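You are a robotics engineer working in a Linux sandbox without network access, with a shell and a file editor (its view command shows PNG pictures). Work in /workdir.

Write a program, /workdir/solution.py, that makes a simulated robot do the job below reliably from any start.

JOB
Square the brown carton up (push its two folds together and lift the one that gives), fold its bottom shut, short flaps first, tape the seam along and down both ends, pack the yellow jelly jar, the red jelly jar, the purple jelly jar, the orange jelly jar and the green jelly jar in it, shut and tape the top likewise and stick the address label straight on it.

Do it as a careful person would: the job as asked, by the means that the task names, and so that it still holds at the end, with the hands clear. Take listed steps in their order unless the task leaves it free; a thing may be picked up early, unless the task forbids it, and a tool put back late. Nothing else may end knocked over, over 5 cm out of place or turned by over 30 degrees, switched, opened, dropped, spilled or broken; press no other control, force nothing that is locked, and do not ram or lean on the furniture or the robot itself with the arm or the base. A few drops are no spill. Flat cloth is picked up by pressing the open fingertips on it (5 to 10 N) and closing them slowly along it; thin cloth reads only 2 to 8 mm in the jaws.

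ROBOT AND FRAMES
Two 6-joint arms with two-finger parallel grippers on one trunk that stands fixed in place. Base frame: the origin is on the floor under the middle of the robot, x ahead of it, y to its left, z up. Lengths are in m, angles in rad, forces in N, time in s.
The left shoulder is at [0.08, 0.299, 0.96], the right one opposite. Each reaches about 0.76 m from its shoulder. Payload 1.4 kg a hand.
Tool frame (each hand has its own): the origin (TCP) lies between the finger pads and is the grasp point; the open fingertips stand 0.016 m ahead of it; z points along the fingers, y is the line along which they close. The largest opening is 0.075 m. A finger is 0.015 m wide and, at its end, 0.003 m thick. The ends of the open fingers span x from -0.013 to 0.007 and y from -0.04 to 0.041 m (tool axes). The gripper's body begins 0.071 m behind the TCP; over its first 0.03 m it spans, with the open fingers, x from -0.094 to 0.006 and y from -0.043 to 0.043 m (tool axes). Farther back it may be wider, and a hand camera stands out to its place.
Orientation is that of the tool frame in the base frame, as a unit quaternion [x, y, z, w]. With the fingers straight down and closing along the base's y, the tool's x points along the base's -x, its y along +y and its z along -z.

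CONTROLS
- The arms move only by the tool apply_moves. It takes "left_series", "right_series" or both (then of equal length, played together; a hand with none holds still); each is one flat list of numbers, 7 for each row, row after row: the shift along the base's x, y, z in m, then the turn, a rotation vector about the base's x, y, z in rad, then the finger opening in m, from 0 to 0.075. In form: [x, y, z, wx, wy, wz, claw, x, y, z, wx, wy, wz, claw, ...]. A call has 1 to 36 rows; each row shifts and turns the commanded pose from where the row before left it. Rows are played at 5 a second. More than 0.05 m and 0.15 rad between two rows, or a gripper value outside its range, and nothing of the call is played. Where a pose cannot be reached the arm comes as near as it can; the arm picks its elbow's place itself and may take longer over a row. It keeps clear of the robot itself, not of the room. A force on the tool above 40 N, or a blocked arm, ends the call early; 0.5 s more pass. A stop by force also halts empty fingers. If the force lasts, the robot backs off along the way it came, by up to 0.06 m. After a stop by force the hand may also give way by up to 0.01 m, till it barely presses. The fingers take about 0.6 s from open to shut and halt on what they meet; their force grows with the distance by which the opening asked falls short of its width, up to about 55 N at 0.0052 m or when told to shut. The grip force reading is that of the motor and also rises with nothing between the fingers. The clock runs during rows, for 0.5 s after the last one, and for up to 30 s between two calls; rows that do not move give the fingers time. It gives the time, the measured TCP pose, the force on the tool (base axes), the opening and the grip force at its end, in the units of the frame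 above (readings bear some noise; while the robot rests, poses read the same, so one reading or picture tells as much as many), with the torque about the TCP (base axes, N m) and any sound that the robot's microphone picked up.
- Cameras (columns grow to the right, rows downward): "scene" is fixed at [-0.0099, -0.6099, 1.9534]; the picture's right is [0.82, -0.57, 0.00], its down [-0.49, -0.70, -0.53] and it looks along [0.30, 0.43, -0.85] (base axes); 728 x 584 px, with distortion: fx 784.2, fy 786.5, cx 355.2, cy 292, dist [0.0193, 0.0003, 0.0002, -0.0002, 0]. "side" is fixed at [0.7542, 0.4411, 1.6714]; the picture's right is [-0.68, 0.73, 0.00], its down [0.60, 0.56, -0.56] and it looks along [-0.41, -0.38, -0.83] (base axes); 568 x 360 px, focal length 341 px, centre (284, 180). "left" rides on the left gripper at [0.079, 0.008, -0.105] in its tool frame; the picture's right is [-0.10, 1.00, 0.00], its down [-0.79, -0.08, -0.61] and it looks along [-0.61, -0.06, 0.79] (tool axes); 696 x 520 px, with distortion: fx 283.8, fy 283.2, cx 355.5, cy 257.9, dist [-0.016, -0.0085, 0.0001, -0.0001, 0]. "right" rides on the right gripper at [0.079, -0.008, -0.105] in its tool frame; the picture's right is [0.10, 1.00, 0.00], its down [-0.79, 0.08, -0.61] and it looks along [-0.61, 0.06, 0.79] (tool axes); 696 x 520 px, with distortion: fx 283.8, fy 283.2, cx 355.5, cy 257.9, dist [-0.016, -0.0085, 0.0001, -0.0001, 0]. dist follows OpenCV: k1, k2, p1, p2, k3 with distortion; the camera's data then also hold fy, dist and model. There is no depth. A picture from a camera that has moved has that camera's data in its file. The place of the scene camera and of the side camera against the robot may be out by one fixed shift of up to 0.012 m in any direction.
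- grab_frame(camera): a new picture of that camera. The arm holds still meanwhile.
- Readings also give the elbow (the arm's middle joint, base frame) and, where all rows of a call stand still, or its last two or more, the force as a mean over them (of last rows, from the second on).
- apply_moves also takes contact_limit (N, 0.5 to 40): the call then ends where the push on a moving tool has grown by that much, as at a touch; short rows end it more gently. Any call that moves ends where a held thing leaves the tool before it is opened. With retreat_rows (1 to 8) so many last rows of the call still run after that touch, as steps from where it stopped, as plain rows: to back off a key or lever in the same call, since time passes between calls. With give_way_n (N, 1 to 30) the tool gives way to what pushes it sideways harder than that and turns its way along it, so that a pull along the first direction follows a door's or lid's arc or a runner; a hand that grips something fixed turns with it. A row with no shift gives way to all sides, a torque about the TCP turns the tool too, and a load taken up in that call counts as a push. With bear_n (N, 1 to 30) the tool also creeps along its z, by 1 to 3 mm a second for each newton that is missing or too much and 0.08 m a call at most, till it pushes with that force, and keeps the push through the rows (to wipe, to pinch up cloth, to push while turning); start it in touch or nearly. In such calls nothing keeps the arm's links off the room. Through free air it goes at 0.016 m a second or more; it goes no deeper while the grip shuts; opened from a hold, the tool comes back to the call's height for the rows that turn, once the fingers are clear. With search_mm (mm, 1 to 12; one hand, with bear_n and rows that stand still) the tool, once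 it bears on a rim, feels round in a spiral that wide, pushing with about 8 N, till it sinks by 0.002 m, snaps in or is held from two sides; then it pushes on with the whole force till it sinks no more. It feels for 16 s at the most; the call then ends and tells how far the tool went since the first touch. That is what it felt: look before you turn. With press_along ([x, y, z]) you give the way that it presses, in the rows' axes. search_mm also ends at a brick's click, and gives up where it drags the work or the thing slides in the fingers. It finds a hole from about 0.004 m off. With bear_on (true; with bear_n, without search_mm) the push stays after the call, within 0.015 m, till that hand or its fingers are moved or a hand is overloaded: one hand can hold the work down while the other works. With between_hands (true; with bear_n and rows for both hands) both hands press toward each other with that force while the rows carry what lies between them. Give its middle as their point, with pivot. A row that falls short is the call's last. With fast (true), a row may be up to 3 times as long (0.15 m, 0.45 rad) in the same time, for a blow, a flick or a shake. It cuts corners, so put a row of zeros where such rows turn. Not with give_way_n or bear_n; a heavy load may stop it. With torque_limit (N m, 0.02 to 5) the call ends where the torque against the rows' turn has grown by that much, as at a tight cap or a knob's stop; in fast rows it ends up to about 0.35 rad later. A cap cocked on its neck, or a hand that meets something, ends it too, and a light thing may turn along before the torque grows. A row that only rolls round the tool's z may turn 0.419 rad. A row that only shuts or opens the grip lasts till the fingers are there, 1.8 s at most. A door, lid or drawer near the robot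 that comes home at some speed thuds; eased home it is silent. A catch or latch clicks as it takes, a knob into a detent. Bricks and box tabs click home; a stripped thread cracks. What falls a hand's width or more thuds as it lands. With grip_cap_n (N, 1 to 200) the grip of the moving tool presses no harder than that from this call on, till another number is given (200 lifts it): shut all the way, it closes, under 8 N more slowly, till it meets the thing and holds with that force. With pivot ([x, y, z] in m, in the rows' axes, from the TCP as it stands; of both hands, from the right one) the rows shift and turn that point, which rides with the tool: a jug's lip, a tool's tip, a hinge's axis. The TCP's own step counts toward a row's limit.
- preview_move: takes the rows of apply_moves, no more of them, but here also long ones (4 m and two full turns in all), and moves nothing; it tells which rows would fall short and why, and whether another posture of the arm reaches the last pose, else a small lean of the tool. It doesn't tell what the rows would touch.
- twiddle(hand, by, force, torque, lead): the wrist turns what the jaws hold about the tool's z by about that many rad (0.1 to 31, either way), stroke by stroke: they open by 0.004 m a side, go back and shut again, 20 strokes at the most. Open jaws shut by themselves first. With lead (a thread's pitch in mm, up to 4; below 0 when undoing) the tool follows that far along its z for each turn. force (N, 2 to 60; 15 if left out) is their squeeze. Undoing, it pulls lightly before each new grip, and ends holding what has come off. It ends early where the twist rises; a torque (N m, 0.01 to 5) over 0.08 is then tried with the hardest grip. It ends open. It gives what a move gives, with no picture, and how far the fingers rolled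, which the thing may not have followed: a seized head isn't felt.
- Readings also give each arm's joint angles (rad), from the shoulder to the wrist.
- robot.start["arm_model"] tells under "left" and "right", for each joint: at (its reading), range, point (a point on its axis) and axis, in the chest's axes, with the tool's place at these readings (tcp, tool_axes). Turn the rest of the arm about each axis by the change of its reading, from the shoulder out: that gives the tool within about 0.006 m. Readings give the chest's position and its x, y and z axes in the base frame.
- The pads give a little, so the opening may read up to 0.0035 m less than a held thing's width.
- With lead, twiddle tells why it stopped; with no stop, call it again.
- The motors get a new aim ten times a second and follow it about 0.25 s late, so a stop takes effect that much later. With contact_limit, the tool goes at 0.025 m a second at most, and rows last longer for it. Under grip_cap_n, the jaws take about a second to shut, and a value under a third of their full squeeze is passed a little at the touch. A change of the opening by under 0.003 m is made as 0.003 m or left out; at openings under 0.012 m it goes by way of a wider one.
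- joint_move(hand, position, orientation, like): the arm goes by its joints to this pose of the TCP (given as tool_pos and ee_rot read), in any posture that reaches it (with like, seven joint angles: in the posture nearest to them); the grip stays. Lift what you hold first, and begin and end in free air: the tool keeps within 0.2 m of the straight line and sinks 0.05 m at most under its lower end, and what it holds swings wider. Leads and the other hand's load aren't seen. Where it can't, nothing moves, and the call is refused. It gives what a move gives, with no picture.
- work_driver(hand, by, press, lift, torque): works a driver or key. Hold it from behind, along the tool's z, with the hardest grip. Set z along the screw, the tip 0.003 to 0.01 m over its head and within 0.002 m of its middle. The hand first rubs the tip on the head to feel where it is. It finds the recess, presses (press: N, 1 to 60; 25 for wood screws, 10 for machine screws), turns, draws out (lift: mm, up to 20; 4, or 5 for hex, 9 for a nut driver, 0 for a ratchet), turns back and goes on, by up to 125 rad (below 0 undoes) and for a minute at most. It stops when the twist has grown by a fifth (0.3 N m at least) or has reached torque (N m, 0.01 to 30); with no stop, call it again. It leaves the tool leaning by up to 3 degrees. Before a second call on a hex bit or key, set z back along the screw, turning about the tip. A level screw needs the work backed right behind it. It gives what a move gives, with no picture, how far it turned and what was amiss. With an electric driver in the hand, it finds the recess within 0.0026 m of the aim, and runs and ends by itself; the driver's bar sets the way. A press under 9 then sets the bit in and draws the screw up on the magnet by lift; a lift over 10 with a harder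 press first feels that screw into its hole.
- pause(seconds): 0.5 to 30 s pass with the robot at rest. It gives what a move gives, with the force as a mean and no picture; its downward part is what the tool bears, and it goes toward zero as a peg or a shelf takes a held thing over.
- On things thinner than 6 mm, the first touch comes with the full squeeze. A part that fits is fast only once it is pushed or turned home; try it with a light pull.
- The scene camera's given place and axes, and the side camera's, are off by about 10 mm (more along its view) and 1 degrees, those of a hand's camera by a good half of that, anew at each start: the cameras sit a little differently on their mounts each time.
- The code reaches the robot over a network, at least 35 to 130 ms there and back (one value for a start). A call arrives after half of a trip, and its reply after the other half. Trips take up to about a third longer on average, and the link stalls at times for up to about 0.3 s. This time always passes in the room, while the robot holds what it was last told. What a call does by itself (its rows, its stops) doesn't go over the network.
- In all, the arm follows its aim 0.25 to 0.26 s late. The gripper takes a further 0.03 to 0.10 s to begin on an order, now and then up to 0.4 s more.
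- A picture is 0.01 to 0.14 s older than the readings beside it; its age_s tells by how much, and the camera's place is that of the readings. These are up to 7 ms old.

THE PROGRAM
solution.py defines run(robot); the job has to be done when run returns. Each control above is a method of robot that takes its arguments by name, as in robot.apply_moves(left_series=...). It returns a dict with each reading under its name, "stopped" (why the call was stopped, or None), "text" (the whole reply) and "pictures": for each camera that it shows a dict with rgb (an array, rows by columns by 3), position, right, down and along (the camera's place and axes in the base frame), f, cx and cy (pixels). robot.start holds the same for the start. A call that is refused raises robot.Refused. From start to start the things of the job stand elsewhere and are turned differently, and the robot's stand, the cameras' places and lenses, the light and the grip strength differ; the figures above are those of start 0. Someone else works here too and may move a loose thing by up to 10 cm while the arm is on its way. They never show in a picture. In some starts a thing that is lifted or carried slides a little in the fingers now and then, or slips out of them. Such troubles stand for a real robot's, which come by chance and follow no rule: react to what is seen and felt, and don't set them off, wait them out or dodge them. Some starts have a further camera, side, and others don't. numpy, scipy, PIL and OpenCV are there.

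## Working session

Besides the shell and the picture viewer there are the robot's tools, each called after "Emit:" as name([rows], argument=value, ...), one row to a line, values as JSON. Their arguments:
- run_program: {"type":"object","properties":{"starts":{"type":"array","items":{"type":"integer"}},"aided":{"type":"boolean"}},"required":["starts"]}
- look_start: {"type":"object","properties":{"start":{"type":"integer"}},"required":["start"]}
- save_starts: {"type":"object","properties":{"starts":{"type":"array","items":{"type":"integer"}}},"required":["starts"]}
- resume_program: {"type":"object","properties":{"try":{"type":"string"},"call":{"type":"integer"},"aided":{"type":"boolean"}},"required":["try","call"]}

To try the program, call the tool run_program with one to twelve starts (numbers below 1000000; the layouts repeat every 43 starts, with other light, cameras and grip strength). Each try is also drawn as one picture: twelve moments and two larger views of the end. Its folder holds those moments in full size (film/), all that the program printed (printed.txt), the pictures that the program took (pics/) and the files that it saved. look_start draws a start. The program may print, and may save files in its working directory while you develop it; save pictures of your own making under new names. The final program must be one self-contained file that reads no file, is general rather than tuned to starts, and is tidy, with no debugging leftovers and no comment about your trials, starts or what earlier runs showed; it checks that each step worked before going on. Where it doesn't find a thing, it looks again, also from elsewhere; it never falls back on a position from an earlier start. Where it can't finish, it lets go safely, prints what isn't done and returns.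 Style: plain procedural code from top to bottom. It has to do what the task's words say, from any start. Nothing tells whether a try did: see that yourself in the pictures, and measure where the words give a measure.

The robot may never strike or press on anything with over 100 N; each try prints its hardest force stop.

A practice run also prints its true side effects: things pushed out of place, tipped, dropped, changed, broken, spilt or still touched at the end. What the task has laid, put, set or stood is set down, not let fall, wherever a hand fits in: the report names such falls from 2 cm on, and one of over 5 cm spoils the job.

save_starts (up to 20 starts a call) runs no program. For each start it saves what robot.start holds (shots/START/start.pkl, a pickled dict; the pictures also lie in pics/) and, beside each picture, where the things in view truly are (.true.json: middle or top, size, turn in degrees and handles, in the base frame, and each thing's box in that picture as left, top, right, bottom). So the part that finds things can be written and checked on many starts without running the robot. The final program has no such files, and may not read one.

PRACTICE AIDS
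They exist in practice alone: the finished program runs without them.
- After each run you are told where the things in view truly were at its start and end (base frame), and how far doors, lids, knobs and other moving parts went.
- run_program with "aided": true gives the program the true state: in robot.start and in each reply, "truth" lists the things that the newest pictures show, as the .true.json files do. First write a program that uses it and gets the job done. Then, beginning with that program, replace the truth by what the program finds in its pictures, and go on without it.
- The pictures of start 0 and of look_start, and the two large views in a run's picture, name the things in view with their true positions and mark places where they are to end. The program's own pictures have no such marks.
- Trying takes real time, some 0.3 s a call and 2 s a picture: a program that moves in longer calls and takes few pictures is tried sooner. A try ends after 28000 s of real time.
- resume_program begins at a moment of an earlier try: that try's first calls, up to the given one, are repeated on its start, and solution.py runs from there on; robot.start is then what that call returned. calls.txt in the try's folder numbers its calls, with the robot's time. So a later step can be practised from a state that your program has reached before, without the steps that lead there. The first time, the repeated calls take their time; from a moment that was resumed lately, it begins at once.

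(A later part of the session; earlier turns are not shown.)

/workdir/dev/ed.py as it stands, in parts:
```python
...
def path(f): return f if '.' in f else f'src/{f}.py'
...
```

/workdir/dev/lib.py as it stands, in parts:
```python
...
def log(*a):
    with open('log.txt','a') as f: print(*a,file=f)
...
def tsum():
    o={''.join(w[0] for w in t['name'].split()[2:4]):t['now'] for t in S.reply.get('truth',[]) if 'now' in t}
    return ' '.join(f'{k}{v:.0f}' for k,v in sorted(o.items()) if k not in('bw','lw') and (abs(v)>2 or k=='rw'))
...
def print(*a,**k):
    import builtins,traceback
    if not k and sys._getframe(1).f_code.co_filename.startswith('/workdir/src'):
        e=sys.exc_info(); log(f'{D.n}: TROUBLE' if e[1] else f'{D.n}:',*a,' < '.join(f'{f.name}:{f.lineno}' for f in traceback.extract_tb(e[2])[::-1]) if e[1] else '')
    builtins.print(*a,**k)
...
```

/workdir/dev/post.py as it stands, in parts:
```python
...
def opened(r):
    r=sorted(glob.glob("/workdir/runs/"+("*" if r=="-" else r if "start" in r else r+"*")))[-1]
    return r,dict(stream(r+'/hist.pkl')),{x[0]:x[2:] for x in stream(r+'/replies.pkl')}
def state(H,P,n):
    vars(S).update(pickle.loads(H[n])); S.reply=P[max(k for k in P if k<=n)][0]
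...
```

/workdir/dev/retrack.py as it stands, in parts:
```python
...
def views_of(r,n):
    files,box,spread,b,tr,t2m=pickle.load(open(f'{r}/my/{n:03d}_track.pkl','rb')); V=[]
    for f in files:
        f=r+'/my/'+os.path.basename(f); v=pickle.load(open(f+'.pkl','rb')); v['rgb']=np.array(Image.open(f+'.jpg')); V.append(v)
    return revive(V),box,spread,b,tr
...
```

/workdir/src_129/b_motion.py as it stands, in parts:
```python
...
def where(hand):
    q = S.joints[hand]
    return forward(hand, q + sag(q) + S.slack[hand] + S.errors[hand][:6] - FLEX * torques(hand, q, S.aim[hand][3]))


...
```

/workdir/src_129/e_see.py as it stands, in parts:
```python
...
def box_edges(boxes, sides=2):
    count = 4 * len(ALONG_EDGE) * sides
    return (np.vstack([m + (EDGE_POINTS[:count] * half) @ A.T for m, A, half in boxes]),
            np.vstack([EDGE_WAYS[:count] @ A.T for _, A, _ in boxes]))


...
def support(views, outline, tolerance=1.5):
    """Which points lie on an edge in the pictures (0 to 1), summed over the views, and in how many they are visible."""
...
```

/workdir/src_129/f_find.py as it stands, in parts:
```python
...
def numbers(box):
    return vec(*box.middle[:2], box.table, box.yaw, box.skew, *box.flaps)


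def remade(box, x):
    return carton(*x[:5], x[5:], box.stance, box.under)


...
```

```bash
cd /workdir; cat src/f_find.py; cat dev/retrack.py
```

```text
# ---------------------------------------------------------------- finding the things

TABLE_LOW, TABLE_HIGH = (0.2, -0.8), (0.8, 0.72)
# hue, its tolerance, least and most saturation, least and most brightness
COLOURS = {"yellow": (48, 9, 0.5, 1.2, 0.35, 1.2), "red": (-2, 15, 0.3, 1.2, 0.15, 1.2), "purple": (-62, 48, 0.15, 1.2, 0.08, 0.75),
           "orange": (25, 8, 0.48, 1.2, 0.4, 1.2), "green": (95, 30, 0.2, 1.2, 0.15, 1.2), "brown": (37, 20, 0.14, 0.65, 0.3, 1.2),
           "white": (0, 400, -1, 0.17, 0.55, 1.2), "dark": (0, 400, -1, 1.2, -1, 0.42)}


def colour_match(rgb, name):
    hue, tolerance, pale, vivid, dim, bright = COLOURS[name]
    h, s, v = cv2.split(cv2.cvtColor(rgb / 255, cv2.COLOR_RGB2HSV))
    margins = [(tolerance - abs((h - hue + 180) % 360 - 180)) / 4, (s - pale) / 0.1, (vivid - s) / 0.1, (v - dim) / 0.1, (bright - v) / 0.1]
    return np.clip(0.5 + np.min(margins, axis=0), 0, 1)


def colour_layer(views, points, name):
    """How many of the views that show each point give it that colour, as a share."""
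    total, count = 0, 0.3
    for view in views:
        pixels, shown = project(view, points)
        total, count = total + shown * colour_match(sample(view["smooth"], pixels), name), count + shown
    return total / count


def edge_layer(views, points):
    """How much of an edge the views agree on at each point, from 0 to 1."""
    top = consensus(views, points)
    slope = np.linalg.norm([ndimage.gaussian_filter(top, (0.8, 0.8, 0), order=o) for o in ((1, 0, 0), (0, 1, 0))], axis=(0, 3))
    return ndimage.gaussian_filter(slope ** 2 / (slope ** 2 + 4), 0.8)


def weighted(points, total):
    return np.column_stack([points[:, :2], np.full(len(points), total / len(points))])


def patch(x0, x1, y0, y1):
    return grid((x0 + 0.001, y0 + 0.001), (x1, y1), 0, 0.002).reshape(-1, 3)


def ring(x, y, inner, outer):
    points = patch(-outer, outer, -outer, outer)
    distance = np.linalg.norm(points, axis=1)
    return points[(distance >= inner) & (distance <= outer)] + (x, y, 0)


def window(near, z):
    return grid(*((TABLE_LOW, TABLE_HIGH) if near is None else (near[:2] - 0.3, near[:2] + 0.3)), z, 0.002)


# The tape gun's frame: origin in the roller's middle, x away from the handle, y toward the roll, z along the roller.
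# A jar's origin is in its foot; the label's is in its middle, with x toward the feeder's back.
GUN, LABEL, JARS = "tape gun", "address label", ("yellow", "red", "purple", "orange", "green")
ROLL, HANDLE = vec(-0.102, 0.0596, 0), (vec(-0.226, 0.0335, 0), np.eye(3), vec(0.063, 0.009, 0.0145))
JAR_RADIUS, JAR_HEIGHT, LABEL_HALF = 0.025, 0.065, vec(0.057, 0.038, 0)


def kind(height, edges, boxes, layer, patterns, yaws, spread, nudges=()):
    """How a thing lies on the table, its edges and body, and the colours that it shows from above at the layer's height."""
    return SimpleNamespace(height=height, edges=edges, boxes=boxes, layer=layer, patterns=patterns, yaws=yaws, spread=spread, nudges=nudges)


FEEDER_RIM = np.vstack([patch(-0.025, 0.075, 0.042, 0.056), patch(-0.025, 0.075, -0.056, -0.042), patch(0.062, 0.078, -0.042, 0.042)])
KINDS = {name: kind(0, [circle(EZ * JAR_HEIGHT, 0.0234), circle(EZ * 0.0525, 0.0234)], drum(EZ * JAR_HEIGHT / 2, 0.024, JAR_HEIGHT / 2), 0.064,
                    {name: [weighted(ring(0, 0, 0, 0.023), 0.8), weighted(ring(0, 0, 0.028, 0.038), -0.55)],
                     "edge": [weighted(ring(0, 0, 0.021, 0.026), 0.6), weighted(ring(0, 0, 0, 0.016), -0.6)]}, [0], (0.005, 0.005, 0.001, 0.01))
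         for name in JARS}
KINDS[GUN] = kind(0.029, [circle(ROLL + s * 0.025 * EZ, r, n) for s in (-1, 1) for r, n in ((0.053, 36), (0.0366, 24))]
                  + [circle(s * 0.025 * EZ, 0.011, 12) for s in (-1, 1)] + [box_edges([HANDLE], 3)],
                  [HANDLE] + drum(ROLL, 0.053, 0.025) + drum(0 * EZ, 0.011, 0.025), 0.05,
                  {"red": [weighted(ring(*ROLL[:2], 0, 0.034), 0.5), weighted(ring(*ROLL[:2], 0.04, 0.05), -0.4),
                           weighted(patch(-0.28, -0.17, 0.024, 0.042), 0.5), weighted(patch(-0.28, -0.17, -0.001, 0.011), -0.2),
                           weighted(patch(-0.28, -0.17, 0.055, 0.067), -0.2)]}, np.arange(-60, 61, 2), (0.01, 0.01, 0.002, 3),
                  [(ROLL - rot_z(rad(a)) @ ROLL, a) for a in (-8, -4, 4, 8)])
KINDS[LABEL] = kind(0.075, [box_edges([(0 * EZ, np.eye(3), LABEL_HALF)])], [(vec(0.026, 0, -0.039), np.eye(3), vec(0.059, 0.06, 0.036))], 0.075,
                    {"white": [weighted(patch(-0.055, 0.055, -0.036, 0.036), 0.6), weighted(FEEDER_RIM, -0.3)], "dark": [weighted(FEEDER_RIM, 0.4)]},
                    np.arange(-70, 71, 2), (0.01, 0.01, 0.002, 3), [(0.006 * d, 0) for d in (EX, -EX, EY, -EY)])


def thing(name, p, R):
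    overhang = [(0 * EZ, np.eye(3), LABEL_HALF + 0.003)] * (name == LABEL)
    return SimpleNamespace(p=p, R=R, boxes=boxes_at(p, R, KINDS[name].boxes + overhang))


def thing_outline(name, p, R):
    points, ways, boxes = outline_at(p, R, KINDS[name].edges, KINDS[name].boxes)
    return points, ways, boxes + (S.box.boxes if S.box and S.box.skew > 10 else [])


def lid_bonus(views, name, p):
    """A little for a lid at this place that has the jar's colour; much below zero if it has another jar's."""
    shares = {jar: colour_layer(views, (p + ring(0, 0, 0, 0.018) + JAR_HEIGHT * EZ)[None], jar).mean() for jar in JARS}
    lead = shares.pop(name) - max(shares.values())
    return min(0.15 * lead, 1.5 * (lead + 0.1))


def find_thing(views, name, last=None):
    """The thing where it stands on the table, or None; glare may hide its colour, so its last place is tried by its edges too."""
    sort, near = KINDS[name], last and last.p
    points = window(near, S.table + sort.layer)
    layers = [colour_layer(views, points, what) if what in COLOURS else edge_layer(views, points) for what in sort.patterns]
    vacant = gaps(np.dstack([points[..., :2], points[..., 2] * 0 + S.table + 0.03, points[..., 2] * 0]), thing_boxes(name)) > 0.004
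    pattern = [np.vstack(rows) for rows in sort.patterns.values()]
    peaks = best_matches([layer * vacant * (points[..., 0] < BACK + 0.05) for layer in layers], points, pattern, sort.yaws, 5)
    if last:
        peaks = [*peaks, (*last.p[:2], yaw_of(last.R), 0.35)]

    def fit(p, yaw, rough):
        x, score = fit_edges(views, lambda v: thing_outline(name, v[:3], rot_z(rad(v[3]))), [*p[:2], S.table + sort.height, yaw], sort.spread)
        return score + 0.5 * (rough - 0.4) + (name in JARS and lid_bonus(views, name, x[:3])), x[:3], x[3], rough

    _, p, yaw, rough = best = max((fit(peak[:2], *peak[2:]) for peak in peaks), key=lambda f: f[0])
    score, p, yaw, _ = max([best] + [fit(p + rot_z(rad(yaw)) @ by, yaw + a, rough) for by, a in sort.nudges], key=lambda f: f[0])
    note(name, round(score, 2), round(rough, 2))
    return thing(name, p, rot_z(rad(yaw))) if score - 0.5 * max(rough - 0.4, 0) > 0.45 else None


def carton_outline(box):
    return *box_edges(box.boxes), box.boxes


def numbers(box):
    return vec(*box.middle[:2], box.table, box.yaw, box.skew, *box.flaps)


def remade(box, x):
    return carton(*x[:5], x[5:], box.stance, box.under)


def fit_carton(views, box, spread):
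    x, score = fit_edges(views, lambda v: carton_outline(remade(box, v)), numbers(box), spread)
    return remade(box, x), score


def find_flat_carton(views, table, table_spread):
    edges, _, boxes = carton_outline(carton(0, 0, 0, 0, 2, [0] * 4, LYING, 0))
    lines = edges[~hidden(edges, EZ, boxes)]
    pattern = [np.vstack([weighted(lines, 1), weighted(np.vstack([lines + 0.009 * c for c in CORNERS[::2]]), -1)]),
               weighted(patch(-0.185, 0.185, -0.125, 0.125), 0.6)]
    points = window(None, table + 0.009)
    layers = [edge_layer(views, points), colour_layer(views, points, "brown")]
    fits = [fit_carton(views, carton(x, y, table, yaw, 2, [0] * 4, LYING, 0), [0.01, 0.01, table_spread, 2] + [0.1] * 5)
            for x, y, yaw, _ in best_matches(layers, points, pattern, np.arange(-150, -29, 1.5), 3)]
    box, score = max(fits, key=lambda fit: fit[1])
    note("flat", round(score, 2))
    return box if score > 0.45 else None


def place_scene_camera(view):
    """Learns the fixed camera's errors from the edges of the things that the hands' cameras have found."""
    parts = [carton_outline(S.box)] + [thing_outline(name, t.p, t.R) for name, t in S.things.items()]
    points, ways, boxes = np.vstack([p[0] for p in parts]), np.vstack([p[1] for p in parts]), [b for p in parts for b in p[2]]
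    shown = ~hidden(points, view["place"], boxes)
    points, ways, middle = points[shown] - view["place"], ways[shown], S.box.middle - view["place"]

    def seen_as(x):
        """x: the camera's shift, then its turn beyond that which keeps it on the carton."""
        Q = turn(x[3:] - np.cross(middle, x[:3]) / (middle @ middle))
        return view["place"] + (points - x[:3]) @ Q, ways @ Q, [], Q

    trials = [np.r_[0, 0, 0, view["axes"] @ (a, b, 0)] for a in np.arange(-0.04, 0.041, 0.005) for b in np.arange(-0.04, 0.041, 0.005)]
    trials.sort(key=lambda x: -agreement([view], seen_as(x)[:3], 3))
    x, score = max((fit_edges([view], lambda v: seen_as(v)[:3], x, [0.02] * 6, (5, 4, 3, 3, 2, 2, 1.5, 1.2)) for x in trials[:6]), key=lambda fit: fit[1])
    S.errors[SCENE] = np.r_[x[:3], rotvec(seen_as(x)[3])]
    note("scene", round(score, 2), S.errors[SCENE])


def shrunk(view, by):
    smooth, free = (cv2.resize(a.astype(np.float32), None, fx=1 / by, fy=1 / by, interpolation=cv2.INTER_AREA) for a in (view["smooth"], view["free"]))
    return dict(view, smooth=smooth, free=free > 0.99, f=view["f"] / by, fy=view.get("fy", view["f"]) / by,
                cx=(view["cx"] + 0.5) / by - 0.5, cy=(view["cy"] + 0.5) / by - 0.5)


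def follow_carton(views, box, place, yaw, skew, flaps):
    """The carton that the pictures show near the expected one, given how far each of its measures may be off."""
    spread = vec(place, place, 0.0015 if box.stance == LYING else 0.0002, yaw, skew, *np.broadcast_to(flaps, 4)) + 1e-4
    rough = [shrunk(v, 3) if v["hand"] in HANDS else v for v in views]

    def worth(x, pictures, tolerance):
        return agreement(pictures, carton_outline(remade(box, x)), tolerance) - 0.002 * (((x - numbers(box)) / spread) ** 2).sum()

    def fit(x, pictures, scales):
        return fit_edges(pictures, lambda v: carton_outline(remade(box, v)), x, np.minimum(spread, [0.01, 0.01, 1, 3, 4, 5, 5, 5, 5]), scales)[0]

    def with_best_flaps(x, pictures):
        for k in 5 + np.flatnonzero(spread[5:] > 2):
            trials = [np.r_[x[:k], a, x[k + 1:]] for a in numbers(box)[k] + np.arange(-2.5 * spread[k], 2.5 * spread[k], 3) if -20 < a < 109]
            x = max([x] + trials, key=lambda t: worth(t, pictures, 1.5))
        return x

    starts = numbers(box) + spread * np.random.default_rng(0).normal(size=(int(20 + 6000 * place), 9)) * vec(1, 1, 0, 1, 1, 0, 0, 0, 0)
    starts = sorted([numbers(box), *starts], key=lambda x: -worth(x, rough, 4))[:8]
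    starts = sorted((fit(x, rough, (4, 3, 2, 1.5)) for x in starts), key=lambda x: -worth(x, rough, 1.5))[:3]
    fits = [fit(fit(with_best_flaps(x, rough), rough, (2, 1.5)), views, (3, 2, 1.5, 1.2)) for x in starts]
    x = max(fits, key=lambda t: worth(t, views, 1.5))
    return remade(box, x), agreement(views, carton_outline(remade(box, x)))
"retrack.py RUN call flapspread : repeat a carton fit offline"
import sys; sys.path.insert(0,'/workdir/dev')
from post import *
import lib
def views_of(r,n):
    files,box,spread,b,tr,t2m=pickle.load(open(f'{r}/my/{n:03d}_track.pkl','rb')); V=[]
    for f in files:
        f=r+'/my/'+os.path.basename(f); v=pickle.load(open(f+'.pkl','rb')); v['rgb']=np.array(Image.open(f+'.jpg')); V.append(v)
    return revive(V),box,spread,b,tr
def draw(V,outs,name='/workdir/v/m.png',scale=0.7):
    ims=[]
    for v in V:
        im=v['rgb'].copy()
        for o,c in zip(outs,((0,255,0),(255,0,255))):
            k,px,_,_=across_edges(v,o,2)
            for p in px: cv2.circle(im,tuple(int(x) for x in p),2,c,-1)
        ims.append(cv2.resize(im[:520],None,fx=scale,fy=scale))
    Image.fromarray(np.hstack(ims)).save(name)
def load(r,ns):
    V=[]
    for n in ns:
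        f=glob.glob(f'{r}/my/{n:03d}_*.jpg')[0][:-4]; v=pickle.load(open(f+'.pkl','rb')); v['rgb']=np.array(Image.open(f+'.jpg')); V.append(v)
    return revive(V)
def zoom(v,outs,at,half=60,k=5):
    c=project(v,at)[0].astype(int); l,t=np.maximum(c-half,0); im=cv2.resize(v['rgb'][t:t+2*half,l:l+2*half],None,fx=k,fy=k,interpolation=cv2.INTER_CUBIC)
    for o,col in zip(outs,((0,255,0),(255,0,255),(0,255,255))):
        for p in across_edges(v,o,2)[1]: cv2.circle(im,tuple(int(x) for x in (p-(l,t)+0.5)*k),2,col,-1)
    return im
if __name__=='__main__':
    r,H,P=opened(sys.argv[1]); n=int(sys.argv[2]); state(H,P,n); V,box,spread,b,tr=views_of(r,n); S.reply['truth']=tr
    t=time.time(); b,sc=lib._follow(V,box,*spread[:3],eval(sys.argv[3])); print(round(sc,2),b.flaps.round(),terr(b),tsum(),round(time.time()-t,1))
    for k in range(2): print(k,[round(agreement(V,carton_outline(remade(b,np.where(np.arange(9)==5+k,a,numbers(b))))),3) for a in range(0,111,8)])
    draw(V,[carton_outline(b)])
```

```bash
cd /workdir; cat > dev/flapscan.py <<'E'
import sys; sys.path.insert(0,'/workdir/dev')
from retrack import *
import re
for r in sorted(glob.glob('/workdir/runs/129_*')):
    r,H,P=opened(os.path.basename(r))
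    for l in open(r+'/log.txt'):
        m=re.match(r'(\d+): straddle',l)
        if not m: continue
        n=int(m[1]); state(H,P,n); V,box,spread,b,tr=views_of(r,n); S.reply['truth']=tr
        out=[]
        for k in range(2):
            row=[]
            for a in (98,90,84,78,72,66,60,54,48):
                c=remade(b,np.where(np.arange(9)==5+k,a,numbers(b)))
                pts,ways=box_edges([c.boxes[3*k+1]])
                f,v=support(V,(pts,ways,c.boxes),1.5)
                row.append(f.sum()-0.4*v.sum())
            out.append(' '.join(f'{x:3.0f}' for x in row))
        print(r[-2:],n,' | '.join(out),tsum()[-30:])
E
python3 dev/flapscan.py
```

```text
53 186   7   2   3   2   4   5   4   5   3 |   0   0   4   2   0   0   2   2   1 bb-5 lb99 rb100 rw87
53 613  -0   2   1   4   3   2  -0  -3  -1 |  -2  -4  -1   0   0   2   4   4   5 bb90 fb90 lt74 rt101 rw89
56 190   2  -2   2   1   6   3   2   1   3 |   0  -2  -3  -3  -2  -1  -1  -1  -1 bb-3 lb101 rb102 rw87
56 686  -3   2   3   2   0   1   1   1   1 |  -1  -3  -2  -3  -3  -3  -3  -2  -1 bb90 fb90 lt101 rt101 rw88
61 232  -1  -2   1  -1   1   3   5   4   4 |   1  -5  -4  -3  -3  -3  -0  -0  -2 bb-4 lb102 rb102 rw87
61 662  -3  -2  -0  -2  -3   1   2   3   2 |  -0  -3  -3  -3  -2  -1  -2   3   1 bb90 fb90 lt101 rt101 rw89
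65 209   2   2   7   4   3   5   7   7   7 |   2  -2  -5  -2  -3  -2  -2  -2  -4 bb-5 lb82 rb104 rw87
65 730   1  -0   4  -0  -1  -0   0  -0  -1 |  -2  -4  -4  -4  -5  -4  -4  -4  -1 bb90 fb90 lt100 rt100 rw89
68 178   7  -3  -0  -4  -4  -1   1   1   1 |   7   0  -4  -1  -2  -3  -3  -2  -4 bb-4 lb98 rb98 rw87
68 628   3  -2  -0  -4  -3  -2  -1   0   2 |  -5  -5  -3  -1  -2  -3  -2  -2  -1 bb90 lb90 lt100 rt100 rw88
69 189  -0  -7  -6  -5  -5  -2   1   1   2 |   5  -5  -7  -6  -5  -4  -3  -2  -3 bb-4 lb98 rb98 rw87
69 627  -1  -4   2   2   1   0   0  -1  -1 |  -3  -5  -6  -4  -6  -5  -4  -4  -2 bb90 fb90 lt100 rt99 rw89
70 219  -1  -2   2   1   3   4   5   5   5 |  -2  -5  -6  -3  -5  -3  -2  -2  -2 lb101 rb101 rw87
70 695   3   1   5   2   5   3   4   5   5 |  -1  -3  -4  -4  -4  -4  -3  -4  -1 bb90 lt99 rb90 rt99 rw88
71 185  -5  -8  -3  -3  -4  -2  -3  -1  -1 |  -3  -4  -7  -5  -6  -8  -8  -8  -9 bb-4 ft2 lb95 rb96 rw87
71 788  -3  -2   2  -2  -2   1  -0  -1  -1 |   1   0  -2  -4  -5  -4  -7  -5  -8 bb90 lt96 rt96 rw89
73 190   3  -1  -0  -4  -3  -0   0  -0  -1 |   2  -4  -4  -4  -4  -2  -3  -3  -2 bb-5 lb100 rb102 rw87
73 666  -3   1   1  -4  -4  -2  -2  -2  -0 |  -1  -3  -3  -3  -4  -3  -2  -2  -1 bb90 lt95 rt95 rw88
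74 195   1  -1  -0  -0   3   3   4   8   6 |   1  -4  -3  -4  -4  -6  -4  -6  -5 lb54 rb101 rw87
74 355   5  -3   1  -0   2   2   3   4   2 |   2  -2  -4  -3  -4  -4  -5  -4  -5 lb97 rb99 rw87
74 903   3   1   6   4   3   3   1   2   2 |  -2  -4  -4  -4  -5  -5  -5  -5  -3 bb90 fb90 lt98 rt100 rw88
75 182  -3  -4  -3   4  -1   0   0   0  -3 |   4  -1  -2   2  -1  -0   0   1   2 fb-2 lb77 rb99 rw87
76 226   2  -3  -1  -2  -1   2   3   1   1 |   1  -4  -2  -3  -3  -2  -3  -1  -2 lb101 rb102 rw87
76 707   2   4   6   1   0   0   1   3   1 |   0  -2  -2  -1  -1   1   1   1   2 b90 bt-2 fb90 lt100 rt100 rw89
```

```bash
cd /workdir; for a in "53 615 700" "61 120 160" "74 196 275" "76 805 840"; do set -- $a; echo == $1; awk -F'[:# ]' -v a=$2 -v b=$3 '{n=($1==""?$2:$1)+0} n>=a && n<=b' runs/129_start$1/log.txt | cut -c1-175; done
```

```text
== 53
625: TROUBLE shut and tape: the far flap is jammed turn_far_flap:213 < bend_long_flaps:228 < fold_shut:99 < shut_and_tape:110 < persist:59
636: see 0.64 (0.419,0.030) t-0 y-120 s87 [42 40 0 12] | err[-2 0 2] y-0.0 s-1 t90 bb90 ft13 lt68 rt88 rw92
645: see 0.36 (0.421,0.033) t0 y-120 s87 [42 40 0 12] | err[-5 0 3] y-0.1 s-1 t90 fb90 ft13 lt67 rt88 rw92
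648: see 0.37 (0.420,0.033) t0 y-121 s87 [42 40 0 12] | err[-4 0 3] y-0.1 s-1 t90 fb90 ft13 lt67 rt88 rw92
648: TROUBLE shut and tape: the carton is not to be seen see_carton:72 < fold_short_flaps:82 < fold_shut:95 < shut_and_tape:110 < persist:59
660: see 0.64 (0.418,0.031) t-0 y-120 s87 [69 56 0 11] | err[-1 -1 2] y0.2 s-1 t90 bb90 ft13 lt67 rt88 rw92
669: see 0.40 (0.420,0.033) t-0 y-120 s87 [69 56 0 11] | err[-4 0 3] y0.1 s-1 t90 fb90 ft12 lb90 lt66 rt88 rw92
672: see 0.41 (0.420,0.032) t0 y-120 s87 [69 56 0 11] | err[-4 0 3] y0.1 s-1 t90 fb90 ft12 lb90 lt66 rt88 rw92
672: TROUBLE shut and tape: the carton is not to be seen see_carton:72 < fold_short_flaps:82 < fold_shut:95 < shut_and_tape:110 < persist:59
684: see 0.65 (0.418,0.030) t-0 y-120 s87 [42 44 1 10] | err[-1 -1 2] y0.0 s-1 t90 bb90 ft12 lt66 rt88 rw92
692: see 0.36 (0.420,0.030) t-0 y-120 s87 [42 44 1 10] | err[-2 1 2] y0.2 s-1 t90 fb90 ft11 lt64 rt88 rw92
695: see 0.39 (0.418,0.029) t0 y-120 s87 [42 44 1 10] | err[0 -1 3] y0.9 s-1 t90 fb90 ft11 lt64 rt88 rw92
695: TROUBLE shut and tape: the carton is not to be seen see_carton:72 < fold_short_flaps:82 < fold_shut:95 < shut_and_tape:110 < persist:59
== 61
127: see 0.63 (0.418,0.029) t0 y-117 s86 [50 6 -1 -2] | err[-2 1 0] y-0.8 s0 t90 fb-2 lb51 rw85
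138: see 0.39 (0.422,0.022) t0 y-118 s84 [47 10 2 9] | err[-2 1 1] y-0.5 s1 t85 bb-3 fb-6 lb51 rw82
141: see 0.40 (0.422,0.022) t0 y-118 s83 [47 9 5 11] | err[-2 2 1] y-0.2 s1 t85 bb-3 fb-6 lb51 rw82
141: see 0.29 (0.423,0.025) t1 y-129 s90 [ 9 -3 3 -5] | err[ -9 29 -128] y-11.1 s8 t85 bb-3 fb-6 lb51 rw82
141: TROUBLE shut and tape: the carton is not to be seen see_carton:72 < change_holding_hand:153 < fold_short_flaps:85 < fold_shut:95 < shut_and_tape:110 < persist:59
152: see 0.70 (0.416,0.026) t-0 y-116 s82 [54 -3 -6 -3] | err[0 0 1] y-0.6 s-0 t90 bb-3 fb-6 lb51 rw82
== 74
206: TROUBLE shut and tape: the far flap is jammed turn_far_flap:213 < bend_long_flaps:228 < fold_shut:99 < shut_and_tape:110 < persist:59
217: see 0.68 (0.400,0.048) t0 y-127 s87 [51 76 1 -3] | err[-2 0 1] y0.2 s0 t90 lb54 rb75 rw87
217: draw
225: see 0.57 (0.422,0.032) t0 y-119 s87 [54 71 3 -3] | err[-2 2 0] y0.4 s0 t90 bb-3 lb54 rb73 rw87
230: see 0.52 (0.423,0.031) t0 y-118 s87 [54 71 3 -3] | err[-2 2 0] y0.7 s0 t90 bb-3 lb54 rb73 rw87
235: fold 0 [-52.6 37.2 -8.5] bb-3 lb96 rb60 rw87
241: see 0.51 (0.423,0.032) t0 y-118 s87 [61 71 0 -4] | err[-2 2 0] y-0.4 s-0 t90 bb-3 lb63 rb60 rw87
252: see 0.36 (0.423,0.032) t0 y-120 s85 [57 66 -3 -3] | err[-4 -3 0] y-0.9 s0 t84 bb-3 fb-3 lb55 rb60 rw85
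255: see 0.41 (0.430,0.025) t0 y-116 s83 [50 58 4 1] | err[-2 7 0] y2.8 s-3 t84 bb-3 fb-3 lb55 rb60 rw85
255: see 0.37 (0.420,0.035) t3 y-126 s90 [ 8 3 4 -9] | err[ -8 31 -120] y-7.0 s5 t84 bb-3 fb-3 lb55 rb60 rw85
255: TROUBLE shut and tape: the carton is not to be seen see_carton:72 < change_holding_hand:153 < fold_short_flaps:85 < fold_shut:95 < shut_and_tape:110 < persist:59
266: see 0.64 (0.425,0.037) t0 y-112 s86 [49 62 0 -4] | err[-1 1 1] y-0.4 s0 t90 fb-2 lb55 rb60 rw85
266: draw
== 76
807: room
816: see 0.40 (0.409,-0.009) t0 y-117 s92 [90 90 90 92] | bb90 bt90 ft90 lb90 lt90 rw88
819: see 0.39 (0.410,-0.010) t0 y-117 s92 [90 90 90 92] | bb90 bt90 ft90 lb90 lt90 rw88
819: TROUBLE shut and tape: the carton is not to be seen see_carton:72 < push_carton:183 < make_room:209 < tape_left_half:231 < shut_and_tape:116 < persist:59
828: down [-1.6 -0.3 -1.8] [-2.1 -0.4 -2.7] h[1 0 4]r[ 1 -1 -16]
835: see 0.64 (0.421,-0.016) t-0 y-113 s90 [90 90 90 92] | err[0 -2 3] y0.9 s-1 t90 bt90 ft90 lt90 rt90 rw88
839: tape gun 0.87 0.66
839: thing tape gun h[-1 -3 0]r[-1 0 0]
```

```bash
cd /workdir; awk -F'[:# ]' -v a=182 -v b=300 '{n=($1==""?$2:$1)+0} n>=a && n<=b' runs/129_start75/log.txt | cut -c1-200 | head -20; python3 dev/post.py 129_start75 186 235 | cut -c1-170
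```

```text
182: see 0.56 (0.416,0.035) t0 y-118 s87 [102 97 -2 -1] | err[0 0 2] y0.5 s-0 t90 fb-2 lb77 rb99 rw87
182: straddle [ 2.7 -29.1 -7.7] err[0 0 2] y0.5 s-0 t90 fb-2 lb77 rb99 rw87
193: TROUBLE shut and tape: the far flap is jammed turn_far_flap:213 < bend_long_flaps:228 < fold_shut:99 < shut_and_tape:110 < persist:59
204: see 0.71 (0.426,0.023) t-0 y-128 s87 [75 70 0 19] | err[1 0 2] y-0.4 s-0 t90 bb23 lb77 rb88 rw87
207: see 0.70 (0.425,0.024) t-0 y-128 s87 [86 86 0 19] | err[1 0 2] y-0.6 s-0 t90 bb23 lb77 rb88 rw87
207: draw
216: see 0.65 (0.423,0.030) t-0 y-119 s87 [76 88 0 19] | err[1 0 1] y-0.2 s-0 t90 bb20 lb76 rb88 rw87
#218 [316] press_short_ L[0.403 0.037 0.977] e[11 -10 57] r9 F[-7 8 16] o75 g0 left hand out of reach, :row 9 (row 9: the arm would meet the other arm; short by 0.007 m and 0.017 rad)
#225 [323] turn_far_fla R[0.481 -0.05 0.966] e[0 0 0] r0 F[10 -8 0] o3 g52 right hand out of reach,:row 2 (row 2: the arm would meet the other arm; short by 0.003 m and 0.052 rad)
225: TROUBLE shut and tape: a move was stopped (out of reach) play:215 < play:61 < move_both:219 < move:227 < turn_far_flap:211 < bend_long_flaps:228 < fold_shut:99 < shut_and_tape:110 < persist:59
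#227 [325] back_off L[0.4 0.041 0.973] e[0 0 0] r0 F[-10 13 14] o74 g0 left hand out of reach, :row 1 (row 1: the arm would meet the other arm; short by 0.015 m and 0.0 rad)
#230 [328] back_off R[0.469 -0.066 0.94 ] e[0 0 0] r0 F[8 -6 -6] o18 g0 right hand out of reach,:row 1 (row 1: the arm would meet the other arm; short by 0.009 m and 0.0 rad)
237: see 0.69 (0.422,0.033) t-0 y-124 s88 [75 61 0 19] | err[1 0 2] y-0.5 s0 t90 lb76 rb88 rw87
240: see 0.70 (0.422,0.033) t-0 y-124 s88 [86 86 0 19] | err[1 0 2] y-0.4 s1 t90 lb76 rb88 rw87
240: draw
248: see 0.65 (0.423,0.027) t-0 y-119 s87 [76 89 -2 19] | err[0 1 2] y0.5 s-0 t90 bb20 lb75 rb88 rw87
#250 [356] press_short_ L[0.377 0.068 0.971] e[0 0 -1] r0 F[-6 9 20] o74 g0 left hand out of reach, :row 5 (row 5: the arm would meet the other arm; short by 0.008 m and 0.0 rad)
250: TROUBLE shut and tape: a move was stopped (out of reach) play:215 < play:61 < move_both:219 < move:227 < press_short_flaps:202 < fold_shut:97 < shut_and_tape:110 < persist:59
#252 [358] back_off L[0.377 0.068 0.972] e[0 0 0] r0 F[-6 9 13] o74 g0 left hand out of reach, :row 2 (row 2: the arm would meet the other arm; short by 0.016 m and 0.0 rad)
#255 [362] back_off R[0.473 -0.058 0.969] e[0 0 0] r0 F[7 -5 -7] o18 g1 right hand out of reach,:row 2 (row 2: the arm would meet the other arm; short by 0.01 m and 0.0 rad)
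186 close L[3 -30 -8] e[3 -1 -3] r1 F[2 2 4] o75 R[80 77 46] e[0 0 -1] r0 F[2 -2 0] o2 | err[0 0 2] y0.5 s-0 t90 fb-2 lb77 rb99 rw87
187 bend_long_fl | err[0 0 2] y0.5 s-0 t90 fb-2 lb77 rb99 rw87
188 settle L[2 -29 -7] e[2 -1 -2] r0 F[2 -1 3] o75 | err[1 1 2] y0.5 s-0 t90 lb77 rb99 rw87
189 settle | err[1 1 2] y0.5 s-0 t90 lb77 rb99 rw87
190 settle | err[1 1 2] y0.5 s-0 t90 lb76 rb99 rw87
191 turn_far_fla L[0 -28 -7] e[0 0 -2] r0 F[3 1 5] o75 R[78 65 44] e[-1 3 0] r0 F[-1 1 4] o3 | err[4 0 2] y-0.5 s-0 t90 bb18 lb76 rb100 rw87
192 turn_far_fla L[-2 -34 -6] e[-2 -6 -1] r1 F[0 -4 7] o75 R[75 52 49] e[-4 3 12] r5 F[4 1 7] o6 | err[6 3 1] y-0.5 s0 t87 bb24 lb77 rb100 rw87
193 turn_far_fla L[-4 -39 -5] e[-4 -11 0] r2 F[-1 -4 6] o75 R[71 42 58] e[-8 5 31] r7 F[7 1 15] o16 | err[8 7 2] y-0.5 s0 t83 bb28 ft-4 lb78 rb100 rw87
194 ease L[-1 -30 -4] e[-1 -2 1] r0 F[-1 -2 0] o75 R[72 37 39] e[-7 0 12] r3 F[0 0 3] o3 | err[11 -8 0] y2.5 s-0 t85 bb51 lb85 rb100 rw87
195 back_off L[-1 -29 113] e[-1 -1 -1] r0 F[-1 -4 -2] o75 | err[11 -8 0] y2.5 s-0 t85 bb51 lb85 rb100 rw87
196 ease | err[11 -8 0] y2.5 s-0 t85 bb51 lb85 rb100 rw87
197 back_off R[74 38 41] e[-6 0 14] r3 F[-1 1 1] o18 | err[9 1 1] y11.5 s-0 t90 bb32 lb81 rb88 rw87
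198 back_off R[79 35 111] e[-1 -3 -3] r0 F[0 1 -2] o18 | err[-1 -12 2] y11.5 s-0 t90 bb24 lb78 rb88 rw87
199 travel L[-152 -225 78] e[0 4 0] r0 F[0 3 2] o75 | err[-1 -12 2] y11.5 s-0 t90 bb24 lb78 rb88 rw87
200 travel R[340 28 75] e[4 0 -3] r1 F[-2 0 -1] o75 | err[-5 -14 2] y9.5 s-0 t90 bb23 lb77 rb88 rw87
208 travel R[56 49 75] e[6 0 -6] r0 F[3 -1 -1] o40 | err[1 0 2] y-0.6 s-0 t90 bb23 lb77 rb88 rw87
209 pinch_flap R[22 60 41] e[3 -1 -3] r0 F[5 -2 -1] o40 | err[1 0 2] y-0.6 s-0 t90 bb23 lb77 rb88 rw87
210 settle R[18 61 44] e[-1 0 0] r0 F[0 0 0] o40 | err[1 0 2] y-0.6 s-0 t90 bb23 lb77 rb88 rw87
211 close R[17 62 45] e[-1 1 1] r1 F[2 0 0] o3 | err[1 -2 1] y0.4 s-0 t90 bb20 lb76 rb88 rw87
212 draw_into_pl R[17 60 46] e[0 -2 1] r0 F[1 -1 1] o2 | err[3 0 1] y0.3 s-0 t90 bb20 lb76 rb88 rw87
217 travel L[-4 -49 72] e[-4 -1 12] r2 F[-2 -6 1] o75 R[20 65 46] e[1 3 1] r1 F[1 1 0] o2 | err[-2 -7 2] y0.8 s-0 t90 bb20 lb76 rb88 rw87
218 press_short_ L[4 -12 53] e[4 16 58] r9 F[-4 -10 16] o75 R[31 90 45] e[12 28 0] r5 F[5 7 0] o3 | err[-9 -36 2] y4.8 s0 t90 bb22 bt7 fb-3 lb76 rb88 rw87
219 bend_long_fl L[4 -13 52] e[4 15 57] r8 F[-5 -11 16] o75 | err[-9 -36 2] y4.8 s-0 t90 bb22 bt7 fb-3 lb76 rb88 rw87
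220 settle R[31 91 44] e[12 29 -1] r5 F[5 9 1] o3 | err[-9 -36 2] y4.8 s-0 t90 bb22 bt7 fb-3 lb76 rb88 rw87
221 settle | err[-10 -37 2] y4.8 s-0 t90 bb22 bt7 fb-3 lb76 rb88 rw87
222 settle | err[-10 -37 2] y4.8 s-0 t90 bb22 bt7 fb-3 lb76 rb88 rw87
223 settle | err[-10 -37 2] y4.8 s-0 t90 bb22 bt7 fb-3 lb76 rb88 rw87
224 settle | err[-10 -37 2] y4.8 s-0 t90 bb22 bt8 fb-3 lb76 rb88 rw87
225 turn_far_fla L[3 -16 49] e[0 -1 -1] r0 F[-7 -14 15] o74 R[33 95 44] e[0 0 0] r0 F[3 12 0] o3 | err[-9 -40 2] y4.8 s0 t90 bb23 bt10 fb-8 lb77 rb88 rw87
226 ease | err[-10 -40 2] y4.8 s0 t90 bb24 bt10 fb-8 lb77 rb88 rw87
227 back_off | err[-10 -40 2] y4.8 s-0 t90 bb24 bt10 fb-9 lb77 rb88 rw87
228 ease L[3 -16 49] e[0 1 1] r0 F[-7 -14 14] o74 | err[-10 -40 2] y4.8 s-0 t90 bb24 bt10 fb-9 lb77 rb88 rw87
229 back_off L[3 -29 26] e[0 -12 -22] r5 F[-4 -9 11] o75 R[54 92 17] e[21 -3 -27] r7 F[2 10 -5] o18 | err[-6 -19 2] y0.8 s-0 t88 bb22 fb-2 lb77 rb88 rw87
230 back_off | err[-6 -19 2] y0.8 s-0 t88 bb22 fb-2 lb77 rb88 rw87
231 travel L[-157 -252 36] e[-7 -13 -42] r7 F[0 1 2] o75 R[32 65 30] e[0 0 0] r0 F[0 2 -2] o18 | err[3 2 2] y4.8 s-0 t90 bb22 lb76 rb88 rw87
233 travel L[-158 -252 36] e[-8 -13 -42] r7 F[0 0 2] o75 R[332 26 80] e[-3 2 1] r0 F[-1 1 1] o75 | err[3 2 2] y4.8 s-0 t90 lb76 rb88 rw87
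```

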